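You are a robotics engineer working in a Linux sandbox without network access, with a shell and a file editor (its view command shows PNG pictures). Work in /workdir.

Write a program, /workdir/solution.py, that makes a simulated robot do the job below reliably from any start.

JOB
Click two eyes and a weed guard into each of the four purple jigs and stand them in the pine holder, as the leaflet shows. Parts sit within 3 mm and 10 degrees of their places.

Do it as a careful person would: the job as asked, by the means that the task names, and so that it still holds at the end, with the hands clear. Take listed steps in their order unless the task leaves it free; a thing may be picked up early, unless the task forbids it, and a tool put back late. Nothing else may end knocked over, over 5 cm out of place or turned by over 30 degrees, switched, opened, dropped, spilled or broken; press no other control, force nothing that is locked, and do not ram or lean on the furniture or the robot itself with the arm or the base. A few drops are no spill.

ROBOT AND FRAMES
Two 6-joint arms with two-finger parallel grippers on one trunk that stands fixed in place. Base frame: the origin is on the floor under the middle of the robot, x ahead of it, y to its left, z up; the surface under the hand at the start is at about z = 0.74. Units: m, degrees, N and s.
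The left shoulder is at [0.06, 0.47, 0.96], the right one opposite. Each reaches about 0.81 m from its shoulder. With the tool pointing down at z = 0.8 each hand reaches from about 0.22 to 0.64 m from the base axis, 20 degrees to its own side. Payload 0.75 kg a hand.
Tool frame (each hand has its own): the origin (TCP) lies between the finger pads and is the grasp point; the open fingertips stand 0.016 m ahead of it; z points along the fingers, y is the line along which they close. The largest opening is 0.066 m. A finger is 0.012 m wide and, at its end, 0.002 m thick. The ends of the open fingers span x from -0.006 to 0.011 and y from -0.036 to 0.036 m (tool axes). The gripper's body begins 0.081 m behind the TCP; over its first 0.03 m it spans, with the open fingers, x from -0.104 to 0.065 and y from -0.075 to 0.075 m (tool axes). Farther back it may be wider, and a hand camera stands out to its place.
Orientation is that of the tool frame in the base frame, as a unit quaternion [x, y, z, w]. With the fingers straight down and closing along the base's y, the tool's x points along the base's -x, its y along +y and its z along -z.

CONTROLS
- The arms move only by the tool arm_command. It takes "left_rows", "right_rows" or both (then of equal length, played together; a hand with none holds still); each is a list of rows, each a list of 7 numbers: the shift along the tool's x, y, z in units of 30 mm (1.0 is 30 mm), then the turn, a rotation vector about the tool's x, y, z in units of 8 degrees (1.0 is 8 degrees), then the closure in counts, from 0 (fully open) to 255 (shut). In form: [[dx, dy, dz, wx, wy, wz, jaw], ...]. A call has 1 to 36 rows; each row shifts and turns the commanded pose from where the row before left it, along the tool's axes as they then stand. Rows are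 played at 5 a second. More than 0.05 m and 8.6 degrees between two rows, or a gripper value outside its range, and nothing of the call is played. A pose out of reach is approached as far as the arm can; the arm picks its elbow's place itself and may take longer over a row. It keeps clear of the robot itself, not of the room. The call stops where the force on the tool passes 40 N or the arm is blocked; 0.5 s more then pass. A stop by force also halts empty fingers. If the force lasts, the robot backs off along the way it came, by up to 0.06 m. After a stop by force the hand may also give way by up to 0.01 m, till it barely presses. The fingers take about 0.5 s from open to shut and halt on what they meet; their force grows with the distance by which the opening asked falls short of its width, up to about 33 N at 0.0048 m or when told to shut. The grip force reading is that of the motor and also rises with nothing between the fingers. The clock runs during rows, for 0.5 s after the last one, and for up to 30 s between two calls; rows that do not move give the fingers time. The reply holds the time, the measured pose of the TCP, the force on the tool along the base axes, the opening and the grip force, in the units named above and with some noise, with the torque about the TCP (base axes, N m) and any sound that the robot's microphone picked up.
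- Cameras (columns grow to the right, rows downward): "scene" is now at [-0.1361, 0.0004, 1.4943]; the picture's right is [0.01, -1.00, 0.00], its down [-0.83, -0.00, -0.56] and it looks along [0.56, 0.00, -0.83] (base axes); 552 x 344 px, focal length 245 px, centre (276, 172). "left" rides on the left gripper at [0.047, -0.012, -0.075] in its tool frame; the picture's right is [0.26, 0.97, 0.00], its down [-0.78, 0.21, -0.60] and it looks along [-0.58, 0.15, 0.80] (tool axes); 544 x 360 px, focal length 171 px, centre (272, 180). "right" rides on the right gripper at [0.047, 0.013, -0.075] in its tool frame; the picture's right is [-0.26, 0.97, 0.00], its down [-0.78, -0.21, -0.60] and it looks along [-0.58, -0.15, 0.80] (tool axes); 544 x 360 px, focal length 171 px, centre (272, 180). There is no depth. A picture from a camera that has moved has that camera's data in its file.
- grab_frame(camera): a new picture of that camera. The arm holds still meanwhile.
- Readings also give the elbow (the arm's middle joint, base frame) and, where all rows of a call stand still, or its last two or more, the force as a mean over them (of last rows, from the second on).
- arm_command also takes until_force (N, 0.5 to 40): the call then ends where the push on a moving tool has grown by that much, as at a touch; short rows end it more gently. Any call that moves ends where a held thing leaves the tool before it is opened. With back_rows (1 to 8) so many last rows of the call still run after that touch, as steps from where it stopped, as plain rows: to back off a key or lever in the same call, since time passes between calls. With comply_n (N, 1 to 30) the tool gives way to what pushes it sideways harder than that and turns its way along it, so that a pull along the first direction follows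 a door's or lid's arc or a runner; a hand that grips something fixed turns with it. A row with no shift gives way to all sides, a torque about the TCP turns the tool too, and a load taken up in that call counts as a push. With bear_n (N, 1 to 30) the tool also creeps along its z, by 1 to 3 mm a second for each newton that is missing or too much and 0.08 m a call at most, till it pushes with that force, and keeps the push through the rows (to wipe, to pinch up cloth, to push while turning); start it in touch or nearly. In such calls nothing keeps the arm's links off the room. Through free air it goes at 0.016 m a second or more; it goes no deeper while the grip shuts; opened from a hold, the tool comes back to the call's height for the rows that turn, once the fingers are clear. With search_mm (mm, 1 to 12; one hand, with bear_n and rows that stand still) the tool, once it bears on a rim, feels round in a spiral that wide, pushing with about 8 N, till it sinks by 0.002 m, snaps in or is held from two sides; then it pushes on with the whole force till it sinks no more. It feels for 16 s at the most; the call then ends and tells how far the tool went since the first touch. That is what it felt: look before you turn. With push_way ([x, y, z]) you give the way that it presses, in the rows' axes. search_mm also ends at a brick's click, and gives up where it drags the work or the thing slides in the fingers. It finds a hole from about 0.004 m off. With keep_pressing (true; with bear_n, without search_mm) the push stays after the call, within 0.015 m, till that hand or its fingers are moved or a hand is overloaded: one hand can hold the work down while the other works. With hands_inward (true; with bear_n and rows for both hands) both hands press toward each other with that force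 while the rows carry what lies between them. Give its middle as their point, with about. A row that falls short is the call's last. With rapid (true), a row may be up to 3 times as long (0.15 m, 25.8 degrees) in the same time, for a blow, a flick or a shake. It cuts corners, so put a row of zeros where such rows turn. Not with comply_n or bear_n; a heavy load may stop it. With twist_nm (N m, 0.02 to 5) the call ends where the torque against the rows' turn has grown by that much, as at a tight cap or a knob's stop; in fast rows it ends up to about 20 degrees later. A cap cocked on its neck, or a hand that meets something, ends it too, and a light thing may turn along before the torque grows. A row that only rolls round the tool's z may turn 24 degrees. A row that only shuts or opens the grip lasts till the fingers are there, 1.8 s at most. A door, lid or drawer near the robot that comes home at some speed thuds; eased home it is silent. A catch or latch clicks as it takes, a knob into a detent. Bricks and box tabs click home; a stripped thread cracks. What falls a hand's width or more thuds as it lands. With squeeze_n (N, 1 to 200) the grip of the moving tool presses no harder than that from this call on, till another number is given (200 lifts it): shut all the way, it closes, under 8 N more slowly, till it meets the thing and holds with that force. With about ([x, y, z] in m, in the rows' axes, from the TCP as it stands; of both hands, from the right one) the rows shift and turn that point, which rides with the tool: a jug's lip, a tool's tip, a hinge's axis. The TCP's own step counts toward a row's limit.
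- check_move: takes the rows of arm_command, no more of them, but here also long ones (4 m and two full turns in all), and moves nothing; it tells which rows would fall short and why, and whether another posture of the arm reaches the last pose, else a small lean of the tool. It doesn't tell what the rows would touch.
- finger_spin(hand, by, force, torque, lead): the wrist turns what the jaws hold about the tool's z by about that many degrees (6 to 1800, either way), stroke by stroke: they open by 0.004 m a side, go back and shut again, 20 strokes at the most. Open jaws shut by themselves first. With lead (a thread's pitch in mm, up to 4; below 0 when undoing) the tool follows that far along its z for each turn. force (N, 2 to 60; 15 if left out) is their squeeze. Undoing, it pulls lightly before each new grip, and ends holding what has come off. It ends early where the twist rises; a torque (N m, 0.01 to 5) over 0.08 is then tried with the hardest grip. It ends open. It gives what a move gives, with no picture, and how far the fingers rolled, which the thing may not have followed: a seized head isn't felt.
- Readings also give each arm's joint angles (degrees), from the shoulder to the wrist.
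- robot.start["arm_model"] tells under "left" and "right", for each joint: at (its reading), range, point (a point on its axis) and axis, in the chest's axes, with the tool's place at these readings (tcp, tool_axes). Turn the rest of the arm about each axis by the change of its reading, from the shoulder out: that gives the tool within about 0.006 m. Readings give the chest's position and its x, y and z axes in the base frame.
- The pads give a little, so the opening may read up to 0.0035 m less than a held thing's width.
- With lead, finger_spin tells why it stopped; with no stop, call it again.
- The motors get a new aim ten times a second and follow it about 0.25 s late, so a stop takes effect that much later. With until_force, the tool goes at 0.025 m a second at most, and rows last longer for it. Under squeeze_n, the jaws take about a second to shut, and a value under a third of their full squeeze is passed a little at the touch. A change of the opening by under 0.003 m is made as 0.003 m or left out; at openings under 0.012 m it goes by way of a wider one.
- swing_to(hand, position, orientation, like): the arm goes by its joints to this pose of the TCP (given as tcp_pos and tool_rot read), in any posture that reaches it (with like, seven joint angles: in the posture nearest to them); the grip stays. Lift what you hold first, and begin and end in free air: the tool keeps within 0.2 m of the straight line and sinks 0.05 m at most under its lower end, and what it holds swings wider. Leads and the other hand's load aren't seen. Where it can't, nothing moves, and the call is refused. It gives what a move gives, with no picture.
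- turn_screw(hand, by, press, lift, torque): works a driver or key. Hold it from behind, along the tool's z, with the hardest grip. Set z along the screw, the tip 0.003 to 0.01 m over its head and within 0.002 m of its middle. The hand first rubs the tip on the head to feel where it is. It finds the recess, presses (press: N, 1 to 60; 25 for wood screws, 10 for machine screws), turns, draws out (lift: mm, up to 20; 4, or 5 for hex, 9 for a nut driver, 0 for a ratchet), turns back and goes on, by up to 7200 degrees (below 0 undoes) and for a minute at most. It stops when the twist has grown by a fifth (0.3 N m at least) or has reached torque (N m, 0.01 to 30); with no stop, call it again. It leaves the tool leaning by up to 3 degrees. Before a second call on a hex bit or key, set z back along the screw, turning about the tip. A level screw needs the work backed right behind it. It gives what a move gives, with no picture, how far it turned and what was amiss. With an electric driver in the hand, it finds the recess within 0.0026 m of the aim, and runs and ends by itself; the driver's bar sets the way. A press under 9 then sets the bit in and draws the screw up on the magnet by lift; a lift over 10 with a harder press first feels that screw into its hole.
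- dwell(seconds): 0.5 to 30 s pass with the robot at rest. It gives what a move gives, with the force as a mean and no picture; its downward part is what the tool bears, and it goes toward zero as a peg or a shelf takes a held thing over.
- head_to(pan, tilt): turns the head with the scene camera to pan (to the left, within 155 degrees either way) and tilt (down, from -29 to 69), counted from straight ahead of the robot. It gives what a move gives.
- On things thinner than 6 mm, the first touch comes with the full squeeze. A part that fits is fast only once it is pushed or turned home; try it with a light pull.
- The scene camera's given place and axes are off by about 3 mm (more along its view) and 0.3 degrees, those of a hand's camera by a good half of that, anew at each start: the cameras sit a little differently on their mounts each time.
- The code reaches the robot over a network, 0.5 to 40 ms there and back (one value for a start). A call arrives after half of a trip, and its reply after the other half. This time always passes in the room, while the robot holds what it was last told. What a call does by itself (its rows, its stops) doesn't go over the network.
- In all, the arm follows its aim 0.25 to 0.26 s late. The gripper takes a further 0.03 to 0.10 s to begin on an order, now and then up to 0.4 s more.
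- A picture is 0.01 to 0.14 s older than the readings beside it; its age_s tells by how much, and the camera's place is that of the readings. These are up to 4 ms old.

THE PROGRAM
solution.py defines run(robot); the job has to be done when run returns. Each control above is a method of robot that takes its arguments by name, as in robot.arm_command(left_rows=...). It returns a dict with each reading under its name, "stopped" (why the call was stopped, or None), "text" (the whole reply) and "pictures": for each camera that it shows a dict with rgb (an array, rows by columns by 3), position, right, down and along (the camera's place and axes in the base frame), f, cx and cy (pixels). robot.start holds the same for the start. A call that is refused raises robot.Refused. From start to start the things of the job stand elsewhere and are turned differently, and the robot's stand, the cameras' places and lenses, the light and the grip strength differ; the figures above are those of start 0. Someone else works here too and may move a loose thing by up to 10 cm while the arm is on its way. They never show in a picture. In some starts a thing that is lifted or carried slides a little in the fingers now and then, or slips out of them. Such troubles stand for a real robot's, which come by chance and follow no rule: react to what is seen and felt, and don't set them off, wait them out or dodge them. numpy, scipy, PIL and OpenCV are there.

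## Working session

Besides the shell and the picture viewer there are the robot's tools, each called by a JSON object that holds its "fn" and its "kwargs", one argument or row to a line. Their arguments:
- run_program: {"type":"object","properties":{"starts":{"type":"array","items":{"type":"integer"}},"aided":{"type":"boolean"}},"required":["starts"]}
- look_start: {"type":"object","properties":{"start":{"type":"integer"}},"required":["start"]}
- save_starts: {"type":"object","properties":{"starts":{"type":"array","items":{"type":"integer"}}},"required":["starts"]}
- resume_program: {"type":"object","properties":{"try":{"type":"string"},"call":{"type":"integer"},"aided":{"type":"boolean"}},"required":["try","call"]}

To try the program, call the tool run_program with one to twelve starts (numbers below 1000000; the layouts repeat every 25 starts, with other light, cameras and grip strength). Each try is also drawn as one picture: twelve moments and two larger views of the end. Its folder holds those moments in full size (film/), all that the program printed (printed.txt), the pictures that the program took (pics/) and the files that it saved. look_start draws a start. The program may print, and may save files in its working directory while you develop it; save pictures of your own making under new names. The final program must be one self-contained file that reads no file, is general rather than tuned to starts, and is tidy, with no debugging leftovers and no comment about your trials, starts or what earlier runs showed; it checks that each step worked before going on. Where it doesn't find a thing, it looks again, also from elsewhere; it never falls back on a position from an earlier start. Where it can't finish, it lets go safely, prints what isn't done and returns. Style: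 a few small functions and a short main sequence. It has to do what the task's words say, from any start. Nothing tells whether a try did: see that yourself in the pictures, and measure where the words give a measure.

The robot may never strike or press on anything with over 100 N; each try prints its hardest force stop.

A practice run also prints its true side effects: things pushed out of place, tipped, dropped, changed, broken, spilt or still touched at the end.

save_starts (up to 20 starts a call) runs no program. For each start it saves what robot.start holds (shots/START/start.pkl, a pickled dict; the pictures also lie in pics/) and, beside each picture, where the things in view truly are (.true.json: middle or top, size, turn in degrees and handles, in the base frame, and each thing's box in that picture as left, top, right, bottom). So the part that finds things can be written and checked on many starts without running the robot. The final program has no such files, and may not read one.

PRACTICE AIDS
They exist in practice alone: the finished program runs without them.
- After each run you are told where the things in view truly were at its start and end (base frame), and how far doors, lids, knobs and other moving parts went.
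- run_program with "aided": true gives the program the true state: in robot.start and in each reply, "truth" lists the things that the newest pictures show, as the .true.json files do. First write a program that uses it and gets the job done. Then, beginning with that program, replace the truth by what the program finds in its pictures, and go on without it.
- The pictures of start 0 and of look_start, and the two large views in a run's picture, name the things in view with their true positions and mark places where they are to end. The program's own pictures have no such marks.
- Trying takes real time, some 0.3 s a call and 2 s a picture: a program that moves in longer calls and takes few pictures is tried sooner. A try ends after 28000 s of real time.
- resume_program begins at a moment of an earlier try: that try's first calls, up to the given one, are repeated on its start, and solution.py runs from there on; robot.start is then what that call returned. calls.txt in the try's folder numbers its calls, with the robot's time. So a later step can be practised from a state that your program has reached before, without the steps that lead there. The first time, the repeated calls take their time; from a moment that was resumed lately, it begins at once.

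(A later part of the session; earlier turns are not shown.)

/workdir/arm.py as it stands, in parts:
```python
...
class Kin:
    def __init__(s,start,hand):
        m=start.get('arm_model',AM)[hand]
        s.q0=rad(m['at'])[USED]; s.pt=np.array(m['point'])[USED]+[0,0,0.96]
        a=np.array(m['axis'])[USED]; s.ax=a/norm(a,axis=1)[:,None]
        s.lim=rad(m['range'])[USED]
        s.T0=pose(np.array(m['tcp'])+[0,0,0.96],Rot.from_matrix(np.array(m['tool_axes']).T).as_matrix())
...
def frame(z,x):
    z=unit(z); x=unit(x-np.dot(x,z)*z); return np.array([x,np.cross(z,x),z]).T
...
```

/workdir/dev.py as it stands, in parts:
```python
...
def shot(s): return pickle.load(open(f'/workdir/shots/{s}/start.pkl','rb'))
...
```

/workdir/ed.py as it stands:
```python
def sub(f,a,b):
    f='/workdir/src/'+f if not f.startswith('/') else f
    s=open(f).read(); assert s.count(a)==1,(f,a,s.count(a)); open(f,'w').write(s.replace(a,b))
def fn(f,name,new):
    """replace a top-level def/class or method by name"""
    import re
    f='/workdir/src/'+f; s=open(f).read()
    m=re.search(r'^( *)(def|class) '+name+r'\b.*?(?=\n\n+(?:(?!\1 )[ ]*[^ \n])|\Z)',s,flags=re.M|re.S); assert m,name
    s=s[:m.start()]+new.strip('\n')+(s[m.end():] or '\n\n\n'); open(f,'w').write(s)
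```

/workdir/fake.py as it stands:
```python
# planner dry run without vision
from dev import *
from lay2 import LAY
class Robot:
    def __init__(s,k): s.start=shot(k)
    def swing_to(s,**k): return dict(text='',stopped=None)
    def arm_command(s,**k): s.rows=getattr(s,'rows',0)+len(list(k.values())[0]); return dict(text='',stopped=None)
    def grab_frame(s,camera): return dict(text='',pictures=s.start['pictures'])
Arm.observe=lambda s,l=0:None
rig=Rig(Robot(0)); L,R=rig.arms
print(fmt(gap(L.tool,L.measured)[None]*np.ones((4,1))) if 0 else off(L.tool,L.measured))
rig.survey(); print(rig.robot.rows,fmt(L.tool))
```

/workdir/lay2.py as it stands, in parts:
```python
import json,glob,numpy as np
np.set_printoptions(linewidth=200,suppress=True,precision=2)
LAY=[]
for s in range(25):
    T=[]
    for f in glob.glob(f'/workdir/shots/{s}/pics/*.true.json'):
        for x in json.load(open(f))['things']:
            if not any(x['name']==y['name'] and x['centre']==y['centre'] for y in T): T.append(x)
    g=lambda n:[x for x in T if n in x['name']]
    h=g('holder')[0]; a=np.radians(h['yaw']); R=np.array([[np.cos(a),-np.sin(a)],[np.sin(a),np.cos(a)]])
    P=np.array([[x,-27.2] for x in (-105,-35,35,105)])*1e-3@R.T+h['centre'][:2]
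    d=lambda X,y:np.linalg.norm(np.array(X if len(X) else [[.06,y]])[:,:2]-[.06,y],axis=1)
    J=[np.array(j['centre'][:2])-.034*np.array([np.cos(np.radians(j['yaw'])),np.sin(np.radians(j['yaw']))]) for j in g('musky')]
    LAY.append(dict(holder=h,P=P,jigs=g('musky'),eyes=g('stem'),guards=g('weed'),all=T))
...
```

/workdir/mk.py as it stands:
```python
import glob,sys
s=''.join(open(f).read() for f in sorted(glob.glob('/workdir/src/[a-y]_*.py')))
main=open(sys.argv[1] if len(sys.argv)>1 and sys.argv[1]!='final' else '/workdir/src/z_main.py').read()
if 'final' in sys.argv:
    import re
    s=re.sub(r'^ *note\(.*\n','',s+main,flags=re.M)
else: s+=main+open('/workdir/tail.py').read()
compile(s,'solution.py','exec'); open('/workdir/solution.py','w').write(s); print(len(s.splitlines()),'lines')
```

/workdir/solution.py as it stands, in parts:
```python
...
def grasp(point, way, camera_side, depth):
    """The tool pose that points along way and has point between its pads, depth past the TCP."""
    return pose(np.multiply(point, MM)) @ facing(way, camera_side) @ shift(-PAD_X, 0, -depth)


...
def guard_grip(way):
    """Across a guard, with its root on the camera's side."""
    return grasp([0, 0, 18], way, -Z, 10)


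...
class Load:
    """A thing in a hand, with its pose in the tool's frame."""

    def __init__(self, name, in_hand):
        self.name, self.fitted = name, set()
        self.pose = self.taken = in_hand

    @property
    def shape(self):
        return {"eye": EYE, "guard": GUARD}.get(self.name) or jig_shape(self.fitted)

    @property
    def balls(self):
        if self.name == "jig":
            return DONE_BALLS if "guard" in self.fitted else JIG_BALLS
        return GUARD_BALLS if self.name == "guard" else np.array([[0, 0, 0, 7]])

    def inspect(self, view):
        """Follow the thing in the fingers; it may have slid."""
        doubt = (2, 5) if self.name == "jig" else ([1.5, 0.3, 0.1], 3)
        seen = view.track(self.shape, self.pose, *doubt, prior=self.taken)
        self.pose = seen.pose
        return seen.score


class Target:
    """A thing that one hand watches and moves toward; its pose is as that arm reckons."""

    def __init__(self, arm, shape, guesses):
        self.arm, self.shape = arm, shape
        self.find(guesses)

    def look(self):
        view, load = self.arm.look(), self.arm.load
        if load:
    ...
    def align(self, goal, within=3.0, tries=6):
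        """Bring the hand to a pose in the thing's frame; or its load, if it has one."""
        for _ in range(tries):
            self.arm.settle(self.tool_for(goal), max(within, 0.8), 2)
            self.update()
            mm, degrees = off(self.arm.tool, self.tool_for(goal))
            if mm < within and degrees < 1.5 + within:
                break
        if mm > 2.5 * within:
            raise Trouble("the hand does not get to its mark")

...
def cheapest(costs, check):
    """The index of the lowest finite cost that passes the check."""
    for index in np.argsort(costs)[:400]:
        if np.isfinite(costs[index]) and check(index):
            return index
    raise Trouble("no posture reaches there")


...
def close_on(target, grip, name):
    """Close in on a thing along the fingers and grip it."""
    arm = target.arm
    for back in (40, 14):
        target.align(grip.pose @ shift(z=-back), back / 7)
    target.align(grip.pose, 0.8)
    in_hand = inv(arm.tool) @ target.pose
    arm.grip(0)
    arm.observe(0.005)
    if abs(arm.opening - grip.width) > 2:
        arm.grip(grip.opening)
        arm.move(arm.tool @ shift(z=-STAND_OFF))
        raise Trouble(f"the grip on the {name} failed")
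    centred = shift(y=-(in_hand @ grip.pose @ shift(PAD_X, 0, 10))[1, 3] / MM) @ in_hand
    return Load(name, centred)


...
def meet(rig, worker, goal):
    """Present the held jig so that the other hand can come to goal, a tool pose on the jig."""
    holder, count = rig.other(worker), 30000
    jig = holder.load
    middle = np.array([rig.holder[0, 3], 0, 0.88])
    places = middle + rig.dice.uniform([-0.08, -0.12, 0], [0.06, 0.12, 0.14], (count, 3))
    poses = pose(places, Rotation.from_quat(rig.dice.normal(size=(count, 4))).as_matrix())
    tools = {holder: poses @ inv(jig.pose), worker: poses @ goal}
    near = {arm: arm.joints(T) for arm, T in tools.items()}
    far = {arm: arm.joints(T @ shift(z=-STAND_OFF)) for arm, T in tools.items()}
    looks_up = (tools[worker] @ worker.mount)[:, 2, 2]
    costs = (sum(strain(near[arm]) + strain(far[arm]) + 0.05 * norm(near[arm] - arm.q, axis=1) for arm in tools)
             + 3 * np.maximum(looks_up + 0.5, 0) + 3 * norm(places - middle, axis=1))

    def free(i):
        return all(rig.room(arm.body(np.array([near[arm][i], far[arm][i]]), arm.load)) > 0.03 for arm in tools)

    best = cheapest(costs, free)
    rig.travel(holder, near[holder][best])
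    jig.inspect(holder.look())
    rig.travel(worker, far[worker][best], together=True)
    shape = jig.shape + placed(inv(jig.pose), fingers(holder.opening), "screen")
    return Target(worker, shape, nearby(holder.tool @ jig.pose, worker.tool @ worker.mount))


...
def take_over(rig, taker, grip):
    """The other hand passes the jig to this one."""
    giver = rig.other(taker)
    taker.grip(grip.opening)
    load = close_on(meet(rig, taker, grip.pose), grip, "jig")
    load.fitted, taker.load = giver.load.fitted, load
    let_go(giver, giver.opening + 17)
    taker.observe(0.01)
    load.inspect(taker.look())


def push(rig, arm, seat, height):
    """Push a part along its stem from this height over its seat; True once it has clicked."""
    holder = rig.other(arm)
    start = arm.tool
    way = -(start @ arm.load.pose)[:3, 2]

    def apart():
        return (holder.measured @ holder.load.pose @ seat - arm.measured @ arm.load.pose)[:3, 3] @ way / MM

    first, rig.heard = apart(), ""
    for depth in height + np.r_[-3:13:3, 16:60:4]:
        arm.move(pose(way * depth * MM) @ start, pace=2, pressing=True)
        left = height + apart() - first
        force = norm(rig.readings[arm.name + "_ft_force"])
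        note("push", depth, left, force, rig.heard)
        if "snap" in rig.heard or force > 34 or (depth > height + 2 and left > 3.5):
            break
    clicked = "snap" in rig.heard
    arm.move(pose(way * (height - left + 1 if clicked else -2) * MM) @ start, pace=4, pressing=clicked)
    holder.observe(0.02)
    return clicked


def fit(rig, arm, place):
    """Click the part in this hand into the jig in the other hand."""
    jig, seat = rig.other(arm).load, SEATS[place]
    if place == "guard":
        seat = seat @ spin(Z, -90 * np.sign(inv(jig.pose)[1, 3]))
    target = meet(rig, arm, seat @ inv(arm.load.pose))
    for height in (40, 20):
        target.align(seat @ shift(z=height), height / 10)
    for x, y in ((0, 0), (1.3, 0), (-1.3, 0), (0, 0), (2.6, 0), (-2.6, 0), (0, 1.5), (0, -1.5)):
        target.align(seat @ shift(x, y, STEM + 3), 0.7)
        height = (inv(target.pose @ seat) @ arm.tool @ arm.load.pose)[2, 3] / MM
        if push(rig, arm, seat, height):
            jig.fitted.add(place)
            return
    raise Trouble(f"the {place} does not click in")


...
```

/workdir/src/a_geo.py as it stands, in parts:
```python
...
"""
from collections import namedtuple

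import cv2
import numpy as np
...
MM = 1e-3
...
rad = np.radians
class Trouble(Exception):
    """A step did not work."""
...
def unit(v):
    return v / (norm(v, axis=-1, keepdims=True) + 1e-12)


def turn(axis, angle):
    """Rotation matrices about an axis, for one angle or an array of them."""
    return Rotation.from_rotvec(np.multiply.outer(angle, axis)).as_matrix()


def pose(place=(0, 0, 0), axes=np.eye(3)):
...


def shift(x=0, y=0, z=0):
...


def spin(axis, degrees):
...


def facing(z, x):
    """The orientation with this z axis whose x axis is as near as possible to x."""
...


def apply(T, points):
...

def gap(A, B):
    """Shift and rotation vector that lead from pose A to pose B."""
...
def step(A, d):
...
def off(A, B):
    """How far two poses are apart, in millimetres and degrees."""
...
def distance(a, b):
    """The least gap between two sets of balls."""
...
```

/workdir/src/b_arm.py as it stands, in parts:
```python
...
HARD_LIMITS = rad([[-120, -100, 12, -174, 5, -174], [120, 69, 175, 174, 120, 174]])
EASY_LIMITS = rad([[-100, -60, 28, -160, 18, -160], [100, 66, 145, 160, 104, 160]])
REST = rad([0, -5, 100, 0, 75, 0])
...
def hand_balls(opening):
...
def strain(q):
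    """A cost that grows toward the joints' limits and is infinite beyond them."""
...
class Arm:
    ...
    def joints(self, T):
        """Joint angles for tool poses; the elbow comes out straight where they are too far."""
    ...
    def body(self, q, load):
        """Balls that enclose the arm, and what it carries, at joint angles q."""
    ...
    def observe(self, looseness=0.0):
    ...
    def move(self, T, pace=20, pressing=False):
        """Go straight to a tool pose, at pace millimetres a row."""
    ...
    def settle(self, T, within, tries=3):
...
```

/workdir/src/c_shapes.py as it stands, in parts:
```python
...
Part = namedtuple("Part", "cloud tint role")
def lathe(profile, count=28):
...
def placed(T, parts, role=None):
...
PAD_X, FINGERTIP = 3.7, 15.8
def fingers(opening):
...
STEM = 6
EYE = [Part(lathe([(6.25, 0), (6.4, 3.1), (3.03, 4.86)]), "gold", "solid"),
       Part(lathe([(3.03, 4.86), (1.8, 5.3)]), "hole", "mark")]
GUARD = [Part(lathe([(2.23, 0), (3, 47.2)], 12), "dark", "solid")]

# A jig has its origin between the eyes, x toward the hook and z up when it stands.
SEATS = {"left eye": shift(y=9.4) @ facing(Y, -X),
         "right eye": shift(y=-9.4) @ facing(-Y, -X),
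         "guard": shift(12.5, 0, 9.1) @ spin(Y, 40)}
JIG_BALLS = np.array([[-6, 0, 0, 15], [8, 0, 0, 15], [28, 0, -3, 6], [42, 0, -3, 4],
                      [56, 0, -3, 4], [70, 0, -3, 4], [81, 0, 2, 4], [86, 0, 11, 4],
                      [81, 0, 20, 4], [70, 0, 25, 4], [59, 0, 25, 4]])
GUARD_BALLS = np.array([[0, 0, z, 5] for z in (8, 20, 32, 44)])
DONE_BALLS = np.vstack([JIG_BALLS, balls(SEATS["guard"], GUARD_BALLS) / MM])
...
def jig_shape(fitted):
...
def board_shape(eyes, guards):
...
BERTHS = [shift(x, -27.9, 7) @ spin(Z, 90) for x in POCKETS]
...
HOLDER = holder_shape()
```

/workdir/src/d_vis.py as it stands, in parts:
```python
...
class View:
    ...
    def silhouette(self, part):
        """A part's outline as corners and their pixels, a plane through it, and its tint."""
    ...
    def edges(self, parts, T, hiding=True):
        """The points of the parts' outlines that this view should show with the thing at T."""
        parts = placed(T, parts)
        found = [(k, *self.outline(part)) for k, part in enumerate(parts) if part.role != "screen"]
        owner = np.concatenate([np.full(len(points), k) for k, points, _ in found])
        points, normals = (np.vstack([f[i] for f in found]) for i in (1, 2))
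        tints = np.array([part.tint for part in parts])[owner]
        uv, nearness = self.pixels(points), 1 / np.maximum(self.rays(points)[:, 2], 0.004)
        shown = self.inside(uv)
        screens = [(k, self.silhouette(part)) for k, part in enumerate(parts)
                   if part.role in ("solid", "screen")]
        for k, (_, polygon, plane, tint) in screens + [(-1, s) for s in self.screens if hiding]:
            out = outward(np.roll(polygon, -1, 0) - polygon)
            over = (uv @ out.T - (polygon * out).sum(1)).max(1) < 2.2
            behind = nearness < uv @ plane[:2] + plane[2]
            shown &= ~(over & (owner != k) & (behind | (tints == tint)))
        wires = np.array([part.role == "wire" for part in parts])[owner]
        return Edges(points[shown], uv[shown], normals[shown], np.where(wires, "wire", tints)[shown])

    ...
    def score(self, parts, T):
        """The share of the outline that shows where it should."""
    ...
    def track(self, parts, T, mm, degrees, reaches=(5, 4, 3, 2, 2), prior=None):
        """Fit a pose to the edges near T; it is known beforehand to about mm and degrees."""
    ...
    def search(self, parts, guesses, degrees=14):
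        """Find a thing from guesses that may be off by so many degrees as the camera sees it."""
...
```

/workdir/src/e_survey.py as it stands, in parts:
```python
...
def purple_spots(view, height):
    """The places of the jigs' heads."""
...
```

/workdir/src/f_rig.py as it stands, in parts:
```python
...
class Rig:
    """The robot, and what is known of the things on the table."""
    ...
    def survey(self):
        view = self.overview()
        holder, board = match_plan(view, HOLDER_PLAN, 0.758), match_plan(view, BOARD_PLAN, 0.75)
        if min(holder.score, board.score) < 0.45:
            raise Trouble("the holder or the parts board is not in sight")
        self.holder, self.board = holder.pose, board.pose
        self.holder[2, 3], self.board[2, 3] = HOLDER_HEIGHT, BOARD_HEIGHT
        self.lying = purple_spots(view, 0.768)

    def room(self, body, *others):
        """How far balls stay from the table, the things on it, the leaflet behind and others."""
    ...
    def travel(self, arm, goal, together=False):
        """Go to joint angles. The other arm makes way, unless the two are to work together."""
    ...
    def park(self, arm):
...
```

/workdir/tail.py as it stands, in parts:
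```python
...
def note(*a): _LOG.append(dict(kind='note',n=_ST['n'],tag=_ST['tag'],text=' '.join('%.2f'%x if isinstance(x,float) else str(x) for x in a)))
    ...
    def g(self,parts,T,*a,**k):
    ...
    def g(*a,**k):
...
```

View /workdir/pics/a.png

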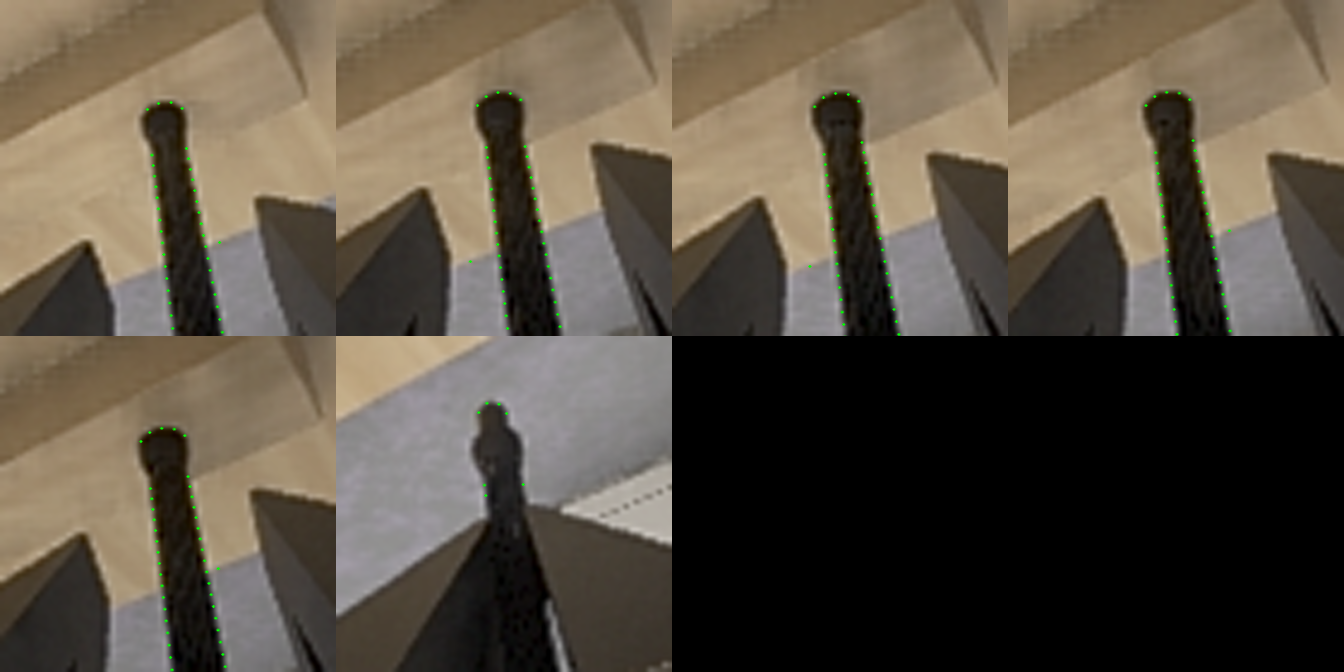

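```bash
cd /workdir; cp -r src old/src1; python - <<'E'
from ed import *
sub('c_shapes.py','GUARD = [Part(lathe([(2.23, 0), (3, 47.2)], 12), "dark", "solid")]',
'''GUARD = [Part(lathe([(3.04, 0), (3.04, 2.2)], 16), "dark", "solid"),
         Part(lathe([(2.35, 2.2), (3.28, 47.2)], 12), "dark", "solid")]
GUARD_STEM = [Part(lathe([(1.85, 0), (1.85, 1 - STEM), (1.15, -STEM)], 12), "dark", "solid")]''')
sub('d_vis.py','''            over = (uv @ out.T - (polygon * out).sum(1)).max(1) < 2.2
            behind = nearness < uv @ plane[:2] + plane[2]
            shown &= ~(over & (owner != k) & (behind | (tints == tint)))
''','''            beside = (np.array([uv, uv + 2 * normals]) @ out.T - (polygon * out).sum(1)).max(-1)
            behind = (beside[0] < 2.2) & (nearness < uv @ plane[:2] + plane[2])
            shown &= (owner == k) | ~np.where(tints == tint, beside.min(0) < 0.3, behind)
''')
E
cat > src/g_skills.py <<'E'
# ---------------------------------------------------------------- grips and sight

Grip = namedtuple("Grip", "name pose opening width")
STAND_OFF = 70


def grasp(point, way, camera_side, depth):
    """The tool pose that points along way and has point between its pads, depth past the TCP."""
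    return pose(np.multiply(point, MM)) @ facing(way, camera_side) @ shift(-PAD_X, 0, -depth)


def head_grip(free, lean=0):
    """By the top and bottom of the head, from the side that leaves this eye's cheek free."""
    way = SEATS[free][:3, 2]
    return Grip(free, spin(X, lean) @ grasp([-1.5, 0, 0], way, -X, 9.5), 38, 22.3)


def guard_grip(frame, around, lean):
    """Across a guard, with its root on the camera's side."""
    way = turn(Y, rad(lean)) @ -Z
    return Grip("guard", frame @ spin(Z, around) @ grasp([0, 0, 20], way, -Z, 10), 18, 4.5)


NECK_GRIP = Grip("neck", grasp([26.5, 0, -2.9], turn(Y, rad(-12)) @ Z, -X, 10), 24, 6)


class Load:
    """A thing in a hand, with its pose in the tool's frame."""

    def __init__(self, name, grip, in_hand, fitted):
        self.name, self.grip, self.fitted = name, grip, fitted
        self.pose = in_hand

    @property
    def shape(self):
        return {"eye": EYE, "guard": GUARD + GUARD_STEM}.get(self.name) or jig_shape(self.fitted)

    @property
    def balls(self):
        if self.name == "jig":
            return DONE_BALLS if "guard" in self.fitted else JIG_BALLS
        return GUARD_BALLS if self.name == "guard" else np.array([[0, 0, 0, 7]])

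    def inspect(self, view):
        """Follow the thing in the fingers; it may have slid."""
        doubt = {"jig": (2, 4), "eye": ([1.5, 0.3, 0.1], 2), "guard": ([1.5, 0.3, 0.8], 1)}[self.name]
        seen = view.track(self.shape, self.pose, *doubt)
        if seen.score > max(0.5, view.score(self.shape, self.pose) + 0.03):
            self.pose = seen.pose


class Target:
    """A thing that one hand watches and moves toward; its pose is as that arm reckons."""

    def __init__(self, arm, shape, guesses):
        self.arm, self.shape = arm, shape
        self.find(guesses)

    def look(self):
        view, load = self.arm.look(), self.arm.load
        if load:
            load.inspect(view)
            view.screens += [view.silhouette(part) for part in placed(load.pose, load.shape, "screen")]
        self.view, self.seen_from = view, self.arm.tool
        return view

    def find(self, guesses):
        view = self.look()
        seen = view.search(self.shape, [inv(self.arm.tool) @ guess for guess in guesses])
        if seen.score < 0.45:
            raise Trouble("a thing is not where it was expected")
        self.pose = self.arm.tool @ seen.pose

    def update(self):
        mm, degrees = off(self.seen_from, self.arm.tool)
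        seen = self.look().track(self.shape, inv(self.arm.tool) @ self.pose,
                                 0.8 + 0.08 * mm + 0.1 * degrees, 0.4 + 0.02 * mm + 0.1 * degrees)
        if seen.score < 0.4:
            return self.find([self.pose])
        self.pose = self.arm.tool @ seen.pose

    @property
    def in_hand(self):
        return self.arm.load.pose if self.arm.load else pose()

    def error(self, goal):
        """Where the hand, or its load if it has one, is from a pose in the thing's frame."""
        return gap(pose(), inv(self.pose @ goal) @ self.arm.tool @ self.in_hand)

    def align(self, goal, within, tries=6):
        """Bring the hand, or its load, to a pose in the thing's frame; z matters least."""
        for _ in range(tries):
            wanted = self.pose @ goal
            if norm(self.error(goal)[3:]) < rad(1):
                wanted[:3, :3] = (self.arm.tool @ self.in_hand)[:3, :3]
            self.arm.settle(wanted @ inv(self.in_hand), max(within, 0.8), 2)
            self.update()
            error = self.error(goal)
            mm = norm(error[:3] * [1, 1, 0.5]) / MM
            note("align", (error[:3] / MM).round(1), np.degrees(error[3:]).round(1))
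            if mm < within and norm(error[3:]) < rad(1.5 + within):
                break
        if mm > 1.5 + 2 * within:
            raise Trouble("the hand does not get to its mark")


def nearby(T, arm):
    """Guesses around a pose: nearer to the hand's camera and farther, and turned as it sees them."""
    way = unit(T[:3, 3] - (arm.tool @ arm.mount)[:3, 3])
    return [step(T, np.r_[way * mm * MM, way * rad(degrees)]) for mm in (0, -14, 14) for degrees in (0, -7, 7)]


def cheapest(costs, check):
    """The index of the lowest finite cost that passes the check."""
    for index in np.argsort(costs)[:500]:
        if np.isfinite(costs[index]) and check(index):
            return index
    raise Trouble("no posture reaches there")


# ---------------------------------------------------------------- picking up

def go_over(rig, arm, tools, costs):
    """Travel to a stand-off for the handiest of several tool poses; returns its index."""
    near, far = arm.joints(tools), arm.joints(tools @ shift(z=-STAND_OFF))
    best = cheapest(costs + strain(near) + strain(far), lambda i: True)
    rig.travel(arm, far[best])
    return best


def go_over_grips(rig, arm, thing, options):
    """The same for pairs of a grip on a thing and a cost; returns the grip."""
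    grips, costs = zip(*options)
    return grips[go_over(rig, arm, thing @ np.array([grip.pose for grip in grips]), np.array(costs))]


def close_on(target, grip, name, fitted=None):
    """Close in on a thing along the fingers and grip it."""
    arm = target.arm
    for back in (40, 14):
        target.align(grip.pose @ shift(z=-back), back / 7)
    target.align(grip.pose, 0.8)
    in_hand = inv(arm.tool) @ target.pose
    arm.grip(0)
    arm.observe(0.005)
    note("width", arm.opening)
    if abs(arm.opening - grip.width) > 2:
        let_go(arm, grip)
        raise Trouble(f"the grip on the {name} failed")
    centred = shift(y=-(in_hand @ grip.pose @ shift(PAD_X, 0, 10))[1, 3] / MM) @ in_hand
    arm.load = Load(name, grip, centred, fitted)


def let_go(arm, grip):
    arm.grip(grip.opening)
    arm.load = None
    arm.observe(0.01)
    arm.move(arm.tool @ shift(z=-20), pace=8)
    arm.move(arm.tool @ shift(z=20 - STAND_OFF))


def lift(arm):
    arm.move(shift(z=12) @ arm.tool, pace=4)
    arm.move(shift(z=50) @ arm.tool)
    arm.load.inspect(arm.look())


def fetch_jig(rig, arm):
    rig.survey()
    if not rig.lying:
        raise Trouble("no loose jig is in sight")
    place = min(rig.lying, key=lambda p: p[0])
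    arm.grip(38)
    leans = np.arange(0, 40, 10)
    above = pose(place) @ facing(Z, arm.shoulder - place) @ spin(Y, leans)
    go_over(rig, arm, above @ grasp([0, 0, 0], -Z, X, 35), leans / 100)
    lying = [pose([*place[:2], 0.7645]) @ spin(Z, yaw) @ spin(X, -90) for yaw in range(0, 360, 15)]
    target = Target(arm, jig_shape(()), lying)
    grip = go_over_grips(rig, arm, target.pose, [(head_grip("left eye", lean), abs(lean) / 15)
                                                 for lean in (0, -5, 5, -10, 10)])
    target.find(nearby(target.pose, arm))
    close_on(target, grip, "jig", set())
    lift(arm)


def fetch_part(rig, arm, name):
    stock = rig.guards if name == "guard" else rig.eyes
    key = min(stock)
    if name == "guard":
        options = [(guard_grip(pose(), 180 + yaw, lean), abs(yaw) / 200 + lean / 40)
                   for yaw in range(-45, 46, 15) for lean in (20, 30, 45)]
    else:
        options = [(Grip("rim", spin(Z, yaw) @ grasp([0, 0, 0], -Z, X, FINGERTIP + 0.5), 24, 11.5), cost)
                   for yaw, cost in ((180, 0), (0, 1))]
    arm.grip(options[0][0].opening)
    grip = go_over_grips(rig, arm, rig.board @ stock[key], options)
    shape = placed(inv(stock[key]), board_shape(rig.eyes.values(), rig.guards.values()))
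    close_on(Target(arm, shape, nearby(rig.board @ stock[key], arm)), grip, name)
    del stock[key]
    lift(arm)


# ---------------------------------------------------------------- work with both hands

def meet(rig, worker, goal):
    """Present the held jig so that the other hand can come to goal, a tool pose on the jig."""
    holder, count = rig.other(worker), 30000
    jig = holder.load
    middle = np.array([rig.holder[0, 3], 0, 0.88])
    places = middle + rig.dice.uniform([-0.08, -0.12, 0], [0.06, 0.12, 0.14], (count, 3))
    poses = pose(places, Rotation.from_quat(rig.dice.normal(size=(count, 4))).as_matrix())
    tools = {holder: poses @ inv(jig.pose), worker: poses @ goal}
    near = {arm: arm.joints(T) for arm, T in tools.items()}
    far = {arm: arm.joints(T @ shift(z=-STAND_OFF)) for arm, T in tools.items()}
    looks_up = (tools[worker] @ worker.mount)[:, 2, 2]
    costs = (sum(strain(near[arm]) + strain(far[arm]) + 0.05 * norm(near[arm] - arm.q, axis=1) for arm in tools)
             + 3 * np.maximum(looks_up + 0.5, 0) + 3 * norm(places - middle, axis=1))

    def free(i):
        return all(rig.room(arm.body(np.array([near[arm][i], far[arm][i]]), arm.load)) > 0.03 for arm in tools)

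    best = cheapest(costs, free)
    rig.travel(holder, near[holder][best])
    jig.inspect(holder.look())
    rig.travel(worker, far[worker][best], together=True)
    shape = jig.shape + placed(inv(jig.pose), fingers(holder.opening), "screen")
    return Target(worker, shape, nearby(holder.tool @ jig.pose, worker))


def take_over(rig, taker, grip):
    """The other hand passes the jig to this one."""
    giver = rig.other(taker)
    taker.grip(grip.opening)
    close_on(meet(rig, taker, grip.pose), grip, "jig", giver.load.fitted)
    let_go(giver, giver.load.grip)
    taker.observe(0.01)
    taker.load.inspect(taker.look())


def push(rig, arm, seat, height):
    """Push a part along its stem from this height over its seat; True once it has clicked."""
    holder = rig.other(arm)
    start = arm.tool
    way = -(start @ arm.load.pose)[:3, 2]

    def apart():
        return (holder.measured @ holder.load.pose @ seat - arm.measured @ arm.load.pose)[:3, 3] @ way / MM

    first, rig.heard = apart(), ""
    for depth in height + np.r_[-3:13:3, 16:60:4]:
        arm.move(pose(way * depth * MM) @ start, pace=2, pressing=True)
        left = height + apart() - first
        force = norm(rig.readings[arm.name + "_ft_force"])
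        note("push", depth, left, force, rig.heard)
        if "snap" in rig.heard or force > 34 or (depth > height + 2 and left > 3.5):
            break
    clicked = "snap" in rig.heard
    arm.move(pose(way * (height - left + 1 if clicked else -2) * MM) @ start, pace=4, pressing=clicked)
    holder.observe(0.02)
    return clicked


def fit(rig, arm, place):
    """Click the part in this hand into the jig in the other hand."""
    jig, seat = rig.other(arm).load, SEATS[place]
    if place == "guard":
        seat = seat @ spin(Z, -155 * np.sign(inv(jig.pose)[1, 3]))
    camera = (inv(arm.load.pose) @ arm.mount)[:3, 3]
    across = inv(facing(Z, camera))
    target = meet(rig, arm, seat @ across @ inv(arm.load.pose))
    for height in (40, 20):
        target.align(seat @ shift(z=height) @ across, height / 10)
    for x, y in ((0, 0), (1.3, 0), (-1.3, 0), (0, 0), (2.6, 0), (-2.6, 0), (0, 1.5), (0, -1.5)):
        target.align(seat @ shift(x, y, STEM + 3) @ across, 0.7)
        if push(rig, arm, seat, target.error(seat @ across)[2] / MM):
            jig.fitted.add(place)
            return let_go(arm, arm.load.grip)
    raise Trouble(f"the {place} does not click in")


# ---------------------------------------------------------------- standing a jig in the holder

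def clear_of(grip, obstacles):
    """How far the open hand stays from balls in the jig's frame on its way to a grip."""
    tools = np.array([grip.pose @ shift(z=-back) for back in (0, 15, 30, 50)])
    return distance(balls(tools, hand_balls(grip.opening)), obstacles)


STANDING_GRIPS = [grip for around in range(0, 360, 10) for lean in range(10, 111, 10)
                  for grip in [guard_grip(SEATS["guard"], around, lean)]
                  if clear_of(grip, balls(pose(), JIG_BALLS[2:])) > 0.001]


def plan_berth(rig, arm, berth):
    """The handiest grip with which this arm stands a jig in a berth, and its cost."""
    tools = rig.holder @ BERTHS[berth] @ np.array([grip.pose for grip in STANDING_GRIPS])
    postures = arm.joints(np.stack([tools, shift(z=50) @ tools, tools @ shift(z=-STAND_OFF)], 1))
    costs = strain(postures).mean(1) + 0.5 * (1 + tools[:, 2, 2])
    best = cheapest(costs, lambda i: rig.room(arm.body(postures[i], None)) > 0.008)
    return costs[best], STANDING_GRIPS[best]


def plan_standing(rig):
    """The hardest of the free berths, and the arm and the grip for it."""
    plans = []
    for berth in set(range(len(BERTHS))) - set(rig.standing):
        options = []
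        for arm in rig.arms:
            with suppress(Trouble):
                options.append((*plan_berth(rig, arm, berth), arm, berth))
        if options:
            plans.append(min(options, key=lambda option: option[0]))
    if not plans:
        raise Trouble("no free pocket is within reach")
    return max(plans, key=lambda plan: plan[0])[1:]


def misplaced(jig):
    """How far a jig at this pose in its berth's frame is off, in millimetres and degrees."""
    marks = np.array([[0, 0, 0], [54, 0, -3]]) * MM
    return norm(apply(jig, marks) - marks, axis=1).max() / MM, off(pose(), jig)[1]


def stand(rig, arm, berth):
    jig, place = arm.load, rig.holder @ BERTHS[berth]
    rig.travel(arm, arm.joints(shift(z=50) @ place @ inv(jig.pose)))
    shape = HOLDER + [part for k in rig.standing for part in placed(BERTHS[k], jig.shape, "screen")]
    target = Target(arm, placed(inv(BERTHS[berth]), shape), nearby(place, arm))
    target.align(shift(z=24), 3)
    target.align(shift(z=9), 0.7)
    arm.move(target.pose @ shift(z=-1) @ inv(jig.pose), pace=2)
    target.update()
    note("down", np.array(misplaced(inv(target.pose) @ arm.tool @ jig.pose)), target.error(pose()) * 1000)
    let_go(arm, jig.grip)
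    target.update()
    seen = target.view.track(jig.shape, inv(arm.tool) @ target.pose, 3, 6)
    note("stands", seen.score, np.array(misplaced(inv(target.pose) @ arm.tool @ seen.pose)))
    rig.standing.append(berth)


E
cat > src/z_main.py <<'E'
# ---------------------------------------------------------------- the job

def hold(rig, arm, grip):
    """Pass the jig between the hands until this arm has it in this grip."""
    other = rig.other(arm)
    if arm.load:
        take_over(rig, other, NECK_GRIP)
    elif other.load.grip.name in ("left eye", "right eye"):
        hand = balls(inv(other.load.pose), hand_balls(other.opening))
        if clear_of(grip, hand) < 0.004:
            take_over(rig, arm, guard_grip(SEATS["guard"], -155 * np.sign(inv(other.load.pose)[1, 3]), 20))
            take_over(rig, other, NECK_GRIP)
    take_over(rig, arm, grip)


def run(robot):
    rig = Rig(robot)
    left, right = rig.arms
    for _ in range(2):
        fetch_jig(rig, left)
        fetch_part(rig, right, "eye")
        fit(rig, right, "left eye")
        hold(rig, left, head_grip("right eye"))
        fetch_part(rig, right, "eye")
        fit(rig, right, "right eye")
        fetch_part(rig, right, "guard")
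        fit(rig, right, "guard")
        grip, arm, berth = plan_standing(rig)
        hold(rig, arm, grip)
        stand(rig, arm, berth)
    for arm in rig.arms:
        rig.park(arm)
E
python - <<'E'
from ed import *
sub('a_geo.py','from collections import namedtuple\n','from collections import namedtuple\nfrom contextlib import suppress\n')
sub('f_rig.py','''        self.lying = purple_spots(view, 0.768)
''','''        taken = np.reshape([(self.holder @ BERTHS[k])[:3, 3] for k in self.standing], (-1, 3))
        self.lying = [place for place in purple_spots(view, 0.768)
                      if (norm(taken - place, axis=1) > 0.04).all()]
''')
E
cat > t4.py <<'E'
from fake import *
exec(open('src/z_main.py').read())
print(len(STANDING_GRIPS)); key={id(g):i for i,g in enumerate(STANDING_GRIPS)}
rig.guards={}
for s,lay in enumerate(LAY):
    h=lay['holder']; rig.holder=pose([*h['centre'][:2],.764])@spin(Z,h['yaw']); rig.standing=[]; out=[]
    for _ in range(4):
        try: g,a,b=plan_standing(rig)
        except Trouble as e: out.append(str(e)); break
        c=plan_berth(rig,a,b)[0]; T=rig.holder@BERTHS[b]@g.pose; G=inv(SEATS['guard'])@g.pose
        hg=head_grip('right eye'); cl=clear_of(g,balls(hg.pose,hand_balls(22)))
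        out.append('%d%s %.1f t%2.0f l%3.0f a%4.0f %s'%(b,a.name[0],c,np.degrees(np.arccos(-T[2,2])),np.degrees(np.arccos(-G[2,2])),np.degrees(np.arctan2(-G[1,2],-G[0,2])),'!' if cl<.004 and a is R else ' ')); rig.standing.append(b)
    print('%2d'%s,' | '.join(out))
E
python t4.py
```

```text
(np.float64(5.594315114139762e-14), np.float64(5.499254987730525e-15))
41 [ 426.7  470.  1041.2] [  0. 170.   0.]
226Traceback (most recent call last):
  File "/workdir/t4.py", line 8, in <module>
    try: g,a,b=plan_standing(rig)
               ~~~~~~~~~~~~~^^^^^
  File "/workdir/src/g_skills.py", line 310, in plan_standing
    options.append((*plan_berth(rig, arm, berth), arm, berth))
                     ~~~~~~~~~~^^^^^^^^^^^^^^^^^
  File "/workdir/src/g_skills.py", line 297, in plan_berth
    postures = arm.joints(np.stack([tools, shift(z=50) @ tools, tools @ shift(z=-STAND_OFF)], 1))
  File "/workdir/src/b_arm.py", line 87, in joints
    M = turn(Y, np.pi / 2 - lean - fold) @ turn(Z, -yaw) @ T[..., :3, :3] @ FLANGE.T
        ~~~~^^^^^^^^^^^^^^^^^^^^^^^^^^^^
  File "/workdir/src/a_geo.py", line 33, in turn
    return Rotation.from_rotvec(np.multiply.outer(angle, axis)).as_matrix()
           ~~~~~~~~~~~~~~~~~~~~^^^^^^^^^^^^^^^^^^^^^^^^^^^^^^^^
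  File "scipy/spatial/transform/_rotation.pyx", line 1280, in scipy.spatial.transform._rotation.Rotation.from_rotvec
ValueError: Expected `rot_vec` to have shape (3,) or (N, 3), got (226, 3, 3)
```

```bash
cd /workdir; python - <<'E'
from ed import *
sub('a_geo.py','''    return Rotation.from_rotvec(np.multiply.outer(angle, axis)).as_matrix()
''','''    K, angle = np.cross(np.eye(3), axis), np.asarray(angle)[..., None, None]
    return np.eye(3) + np.sin(angle) * K + (1 - np.cos(angle)) * K @ K
''')
E
python -c "
from dev import *
print(turn(Z,.5)-Rotation.from_rotvec([0,0,.5]).as_matrix())"; time python t4.py
```

```text
[[0. 0. 0.]
 [0. 0. 0.]
 [0. 0. 0.]]
(np.float64(1.3877787807814457e-14), np.float64(6.4542396777493055e-15))
41 [ 426.7  470.  1041.2] [  0. 170.   0.]
226
 0 3r 1.1 t34 l 70 a 160 ! | 2r 0.8 t25 l 60 a 160 ! | 1l 0.7 t22 l 20 a 160   | 0l 0.6 t21 l 20 a 170  
 1 2r 0.7 t25 l 40 a-140   | 1l 0.7 t21 l 60 a 170   | 0l 0.6 t21 l 60 a 170   | 3r 0.5 t13 l 40 a-160  
 2 0l 0.5 t17 l 50 a-160   | 1l 0.4 t10 l 50 a 180   | 3l 0.4 t 6 l 40 a 170   | 2l 0.3 t 0 l 40 a 180  
 3 2r 1.2 t36 l 60 a 140 ! | 3l 1.2 t27 l 20 a 140   | 1r 0.7 t23 l 50 a 150   | 0r 0.5 t13 l 40 a 160  
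 4 2r 1.9 t49 l 70 a 130 ! | 1r 1.0 t30 l 50 a 140   | 0r 0.6 t17 l 50 a 160   | no free pocket is within reach
 5 0l 1.7 t53 l 90 a-160   | 1l 1.1 t34 l 70 a-160   | 2l 0.8 t25 l 60 a-160   | 3l 0.6 t20 l 60 a 180  
 6 1l 1.5 t50 l 10 a -10   | 2l 1.2 t33 l 10 a-140   | 3l 1.1 t33 l 10 a-140   | 0r 1.1 t30 l 30 a 130  
 7 0l 1.9 t52 l 80 a-140   | 1r 1.2 t32 l 40 a-130   | 2r 0.7 t27 l 20 a-140   | 3r 0.6 t21 l 20 a-170  
 8 3l 1.1 t24 l 20 a-150   | 2l 0.9 t27 l 20 a-140   | 0l 0.9 t27 l 20 a-140   | 1l 0.9 t27 l 20 a-140  
 9 3l 1.2 t48 l 10 a  40   | 2l 0.8 t32 l 10 a 150   | 0l 0.8 t21 l 20 a 170   | 1l 0.8 t31 l 10 a 160  
10 0r 1.6 t33 l 10 a 140   | 1l 1.2 t36 l 50 a-130   | 2l 0.7 t23 l 50 a-150   | 3l 0.5 t13 l 40 a-160  
11 1l 1.2 t33 l 10 a-140   | 0r 0.9 t30 l 30 a 130   | 2l 0.9 t27 l 20 a-140   | 3l 0.9 t24 l 20 a-150  
12 2l 1.1 t27 l 20 a 140   | 3l 1.0 t27 l 20 a 140   | 1r 0.8 t25 l 60 a 160 ! | 0r 0.5 t21 l 60 a 170 !
13 0r 1.4 t49 l 10 a  20   | 1l 1.1 t38 l 70 a-150   | 2l 0.7 t25 l 60 a-160   | 3l 0.5 t12 l 50 a-170  
14 2l 1.0 t30 l 60 a 150   | 3r 0.9 t31 l 70 a-170   | 1l 0.7 t21 l 60 a 170   | 0l 0.5 t12 l 50 a 170  
15 2r 1.3 t38 l 70 a-150   | 1l 1.0 t31 l 70 a 170   | 3r 0.8 t25 l 60 a-160   | 0l 0.8 t25 l 60 a 160  
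16 3r 0.6 t20 l 60 a 180   | 2l 0.5 t20 l 30 a 150   | 1l 0.4 t11 l 30 a 170   | 0l 0.4 t21 l 20 a 170  
17 0r 1.0 t33 l 10 a-140   | 1r 0.8 t24 l 20 a-150   | 2l 0.7 t31 l 70 a-170   | 3l 0.5 t12 l 50 a-170  
18 0l 1.2 t34 l 70 a-160   | 1l 0.9 t31 l 70 a-170   | 2l 0.8 t21 l 60 a-170   | 3r 0.6 t24 l 20 a-150  
19 1r 1.0 t41 l 80 a 170 ! | 2l 0.9 t21 l 20 a-170   | 3l 0.8 t31 l 10 a 160   | 0r 0.7 t21 l 60 a 170 !
20 0l 0.9 t30 l 50 a-140   | 1l 0.6 t17 l 50 a-160   | 2l 0.4 t12 l 50 a-170   | 3l 0.3 t 0 l 40 a 180  
21 2l 1.0 t32 l 40 a 130   | 1l 0.6 t20 l 30 a 150   | 0l 0.5 t21 l 20 a 170   | no free pocket is within reach
22 3r 1.9 t61 l100 a 170 ! | 2l 1.1 t32 l 40 a 130   | 1l 0.7 t27 l 20 a 140   | 0l 0.5 t21 l 20 a 170  
23 3l 0.9 t22 l 20 a-160   | 1r 0.9 t25 l 40 a 140   | 2l 0.9 t27 l 20 a-140   | 0r 0.6 t15 l 30 a 160  
24 0l 1.0 t31 l 70 a-170   | 1l 0.8 t30 l 70 a 180   | 2l 0.7 t21 l 60 a-170   | 3l 0.7 t20 l 60 a 180  
real	0m2.166s
user	0m2.297s
sys	0m0.048s
```

```bash
cd /workdir; cat > t5.py <<'E'
from fake import *
rig.guards={}
for s,b in ((4,3),(21,3),(22,3),(7,0),(4,2)):
    h=LAY[s]['holder']; rig.holder=pose([*h['centre'][:2],.764])@spin(Z,h['yaw']); rig.standing=[]
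    K=[(a,l) for a in range(-180,180,10) for l in range(0,111,5)]
    G=[guard_grip(SEATS['guard'],a,l+1e-3) for a,l in K]
    tools=rig.holder@BERTHS[b]@np.array([g.pose for g in G])
    for arm in rig.arms:
        P=arm.joints(np.stack([tools,shift(z=50)@tools,tools@shift(z=-70)],1)); c=strain(P).mean(1)+.5*(1+tools[:,2,2])
        for i in np.argsort(c)[:40:8]:
            if np.isfinite(c[i]): print(s,b,arm.name[0],K[i],'%.1f'%c[i],np.degrees(P[i,0]).round(),'hook %.1f room %.1f'%(clear_of(G[i],balls(pose(),JIG_BALLS[2:]))*1e3,rig.room(arm.body(P[i],None))*1e3))
E
python t5.py | tail -n +3
```

```text
4 3 l (140, 15) 1.7 [ -34.   34.   97.   21.   21. -156.] hook 6.9 room 10.7
21 3 l (80, 50) 1.9 [-33.  65.  55. -99.  23.  67.] hook -0.1 room 0.4
22 3 r (170, 100) 1.9 [ 33.  66.  49.  74.  25. -94.] hook 17.5 room 18.4
7 0 l (-130, 85) 1.8 [-46.  65.  51.  78.  26. -58.] hook 12.6 room 8.2
7 0 l (-160, 110) 2.4 [ -33.   65.   59. -121.   27.  145.] hook 16.1 room -2.9
4 2 r (130, 65) 1.9 [ 52.  66.  41.  18.  30. -69.] hook 12.6 room 8.3
```

```bash
cd /workdir; python - <<'E'
from ed import *
from dev import *
print([j['range'] for j in shot(0)['arm_model']['left']['joints']] if 'joints' in shot(0)['arm_model']['left'] else shot(0)['arm_model']['left'])
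fn('g_skills.py','guard_grip','''
def guard_grip(frame, around, lean):
    """Across a guard, leaning from its axis toward the camera's side."""
    return Grip("guard", frame @ spin(Z, around) @ shift(z=20) @ spin(Y, lean) @ grasp([0, 0, 0], -Z, X, 10), 18, 4.5)
''')
sub('g_skills.py','for lean in range(10, 111, 10)','for lean in range(-45, 111, 5)')
sub('b_arm.py','EASY_LIMITS = rad([[-100, -60, 28, -160, 18, -160], [100, 66, 145, 160, 104, 160]])','EASY_LIMITS = rad([[-100, -60, 24, -162, 14, -162], [100, 67.5, 145, 162, 104, 162]])')
E
sed -i 's/np.degrees(np.arccos(-G\[2,2\])),np.degrees(np.arctan2(-G\[1,2\],-G\[0,2\]))/np.degrees(np.arctan2(-G[2,0],-G[2,2])),np.degrees(np.arctan2(-G[0,1],G[1,1]))/' t4.py; time python t4.py
```

```text
{'at': [55.4, 33.42, 0.0, 60.34, 0.02, 87.11, 55.29], 'range': [[-175.0, 175.0], [-104.0, 70.0], [0.0, 0.0], [2.0, 178.0], [-175.0, 175.0], [-105.0, 126.0], [-175.0, 175.0]], 'point': [[0.06, 0.47, -0.048], [0.06, 0.47, 0.0], [0.06, 0.47, 0.0], [0.1821, 0.2931, 0.2176], [0.2954, 0.1288, 0.2045], [0.3521, 0.0467, 0.1979], [0.3511, 0.048, 0.0932]], 'axis': [[0.0, 0.0, -1.0], [0.8231, 0.5679, 0.0], [0.0, 0.0, 0.0], [0.8231, 0.5679, 0.0], [-0.5667, 0.8213, 0.0656], [0.8231, 0.5679, -0.0003], [0.0089, -0.0124, 0.9999]], 'slides': [False, False, False, False, False, False, False], 'tcp': [0.3504, 0.0491, -0.0018], 'tool_axes': [[-1.0, 0.001, 0.0081], [0.0011, 0.9999, 0.0123], [-0.0081, 0.0124, -0.9999]]}
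(np.float64(1.3877787807814457e-14), np.float64(6.4542396777493055e-15))
41 [ 426.7  470.  1041.2] [  0. 170.   0.]
652
 0 3r 1.0 t34 l 70 a -20 ! | 2r 0.7 t26 l 65 a -10 ! | 1l 0.6 t22 l-20 a 160   | 0l 0.4 t11 l-30 a 170  
 1 2r 0.6 t21 l 45 a  30   | 1l 0.6 t21 l 60 a -10   | 0l 0.5 t21 l 60 a -10   | 3r 0.4 t13 l 40 a  20  
 2 0l 0.5 t17 l 55 a  10   | 1l 0.3 t 8 l 45 a  10   | 3l 0.3 t 8 l 45 a -10   | 2l 0.3 t 5 l 45 a  -0  
 3 3l 0.6 t22 l-20 a 160   | 1l 0.6 t22 l-20 a-160   | 2l 0.6 t32 l-15 a-130   | 0r 0.4 t14 l 45 a -20  
 4 0l 0.5 t15 l-30 a-160   | 1l 0.4 t15 l-30 a-160   | 3l 0.4 t11 l-30 a 170   | 2l 0.4 t10 l-30 a-180  
 5 0l 1.5 t53 l 90 a  20   | 1l 0.9 t34 l 70 a  20   | 2l 0.7 t26 l 65 a  10   | 3l 0.5 t17 l 55 a  10  
 6 1l 1.3 t50 l 10 a 170   | 2l 1.0 t32 l-15 a-130   | 0r 0.9 t30 l-35 a 130   | 3l 0.8 t30 l-15 a-140  
 7 0l 1.6 t56 l 95 a  10   | 1r 1.0 t32 l 40 a  50   | 2r 0.6 t27 l 20 a  40   | 3r 0.5 t16 l-25 a-170  
 8 0l 0.8 t30 l-30 a-130   | 1l 0.6 t22 l-25 a-150   | 2l 0.5 t18 l-25 a-160   | 3l 0.4 t15 l-30 a-160  
 9 3l 1.0 t30 l 25 a -50   | 2l 0.7 t24 l-20 a 150   | 1l 0.5 t21 l-20 a 170   | 0l 0.4 t15 l-25 a-180  
10 1r 0.9 t32 l-15 a 130   | 0r 0.8 t30 l-10 a 170   | 2l 0.6 t21 l 45 a  30   | 3l 0.4 t14 l-45 a-160  
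11 1l 1.0 t31 l-20 a-130   | 0r 0.8 t30 l-35 a 130   | 2l 0.7 t27 l-20 a-140   | 3l 0.6 t22 l-25 a-150  
12 3l 0.6 t22 l-20 a 160   | 2l 0.5 t21 l-20 a 170   | 1l 0.5 t15 l-25 a-180   | 0r 0.5 t17 l 55 a -10  
13 0r 1.2 t45 l  5 a-170   | 1l 1.0 t33 l 55 a  40   | 2l 0.6 t21 l 55 a  20   | 3l 0.4 t12 l 50 a  10  
14 2l 0.8 t30 l 60 a -30   | 3r 0.8 t29 l 65 a  20   | 1l 0.6 t21 l 55 a -20   | 0l 0.4 t12 l 50 a -10  
15 2r 1.1 t40 l 65 a  40   | 1l 0.8 t29 l 65 a -20   | 3r 0.7 t25 l 60 a  20   | 0l 0.7 t26 l 65 a -10  
16 3r 0.5 t17 l 55 a  10   | 2l 0.4 t13 l 40 a -20   | 1l 0.3 t 8 l 35 a -10   | 0l 0.3 t 5 l 35 a  -0  
17 0r 0.8 t30 l-15 a-140   | 1r 0.6 t25 l-15 a-170   | 2r 0.5 t21 l-20 a-170   | 3l 0.5 t17 l 55 a  10  
18 0l 1.1 t34 l 70 a  20   | 1l 0.8 t29 l 65 a  20   | 2l 0.7 t25 l 65 a  -0   | 3r 0.5 t24 l 20 a  30  
19 3l 0.4 t16 l-25 a 170   | 2l 0.4 t11 l-30 a 170   | 0l 0.4 t 8 l-35 a-170   | 1l 0.4 t10 l-30 a-180  
20 0l 0.7 t26 l 55 a  30   | 1l 0.5 t17 l 50 a  20   | 2l 0.3 t 8 l 45 a  10   | 3l 0.3 t 5 l 45 a  -0  
21 3r 1.8 t56 l 95 a -10 ! | 2l 0.9 t30 l 35 a -50   | 1l 0.6 t20 l 30 a -30   | 0l 0.4 t16 l 25 a -10  
22 3r 1.6 t56 l 95 a -10 ! | 2l 1.0 t32 l 40 a -50   | 1l 0.6 t26 l 25 a -40   | 0l 0.4 t13 l-35 a 160  
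23 1l 0.7 t26 l-25 a-140   | 2l 0.6 t20 l-30 a-150   | 0r 0.5 t19 l-40 a 150   | 3l 0.5 t15 l-30 a-160  
24 0l 0.9 t31 l 70 a  10   | 1l 0.7 t26 l 65 a  10   | 2l 0.6 t25 l 65 a  -0   | 3l 0.6 t20 l 60 a  -0  
real	0m2.416s
user	0m2.536s
sys	0m0.068s
```

```bash
cd /workdir; python mk.py
```

```text
1108 lines
```

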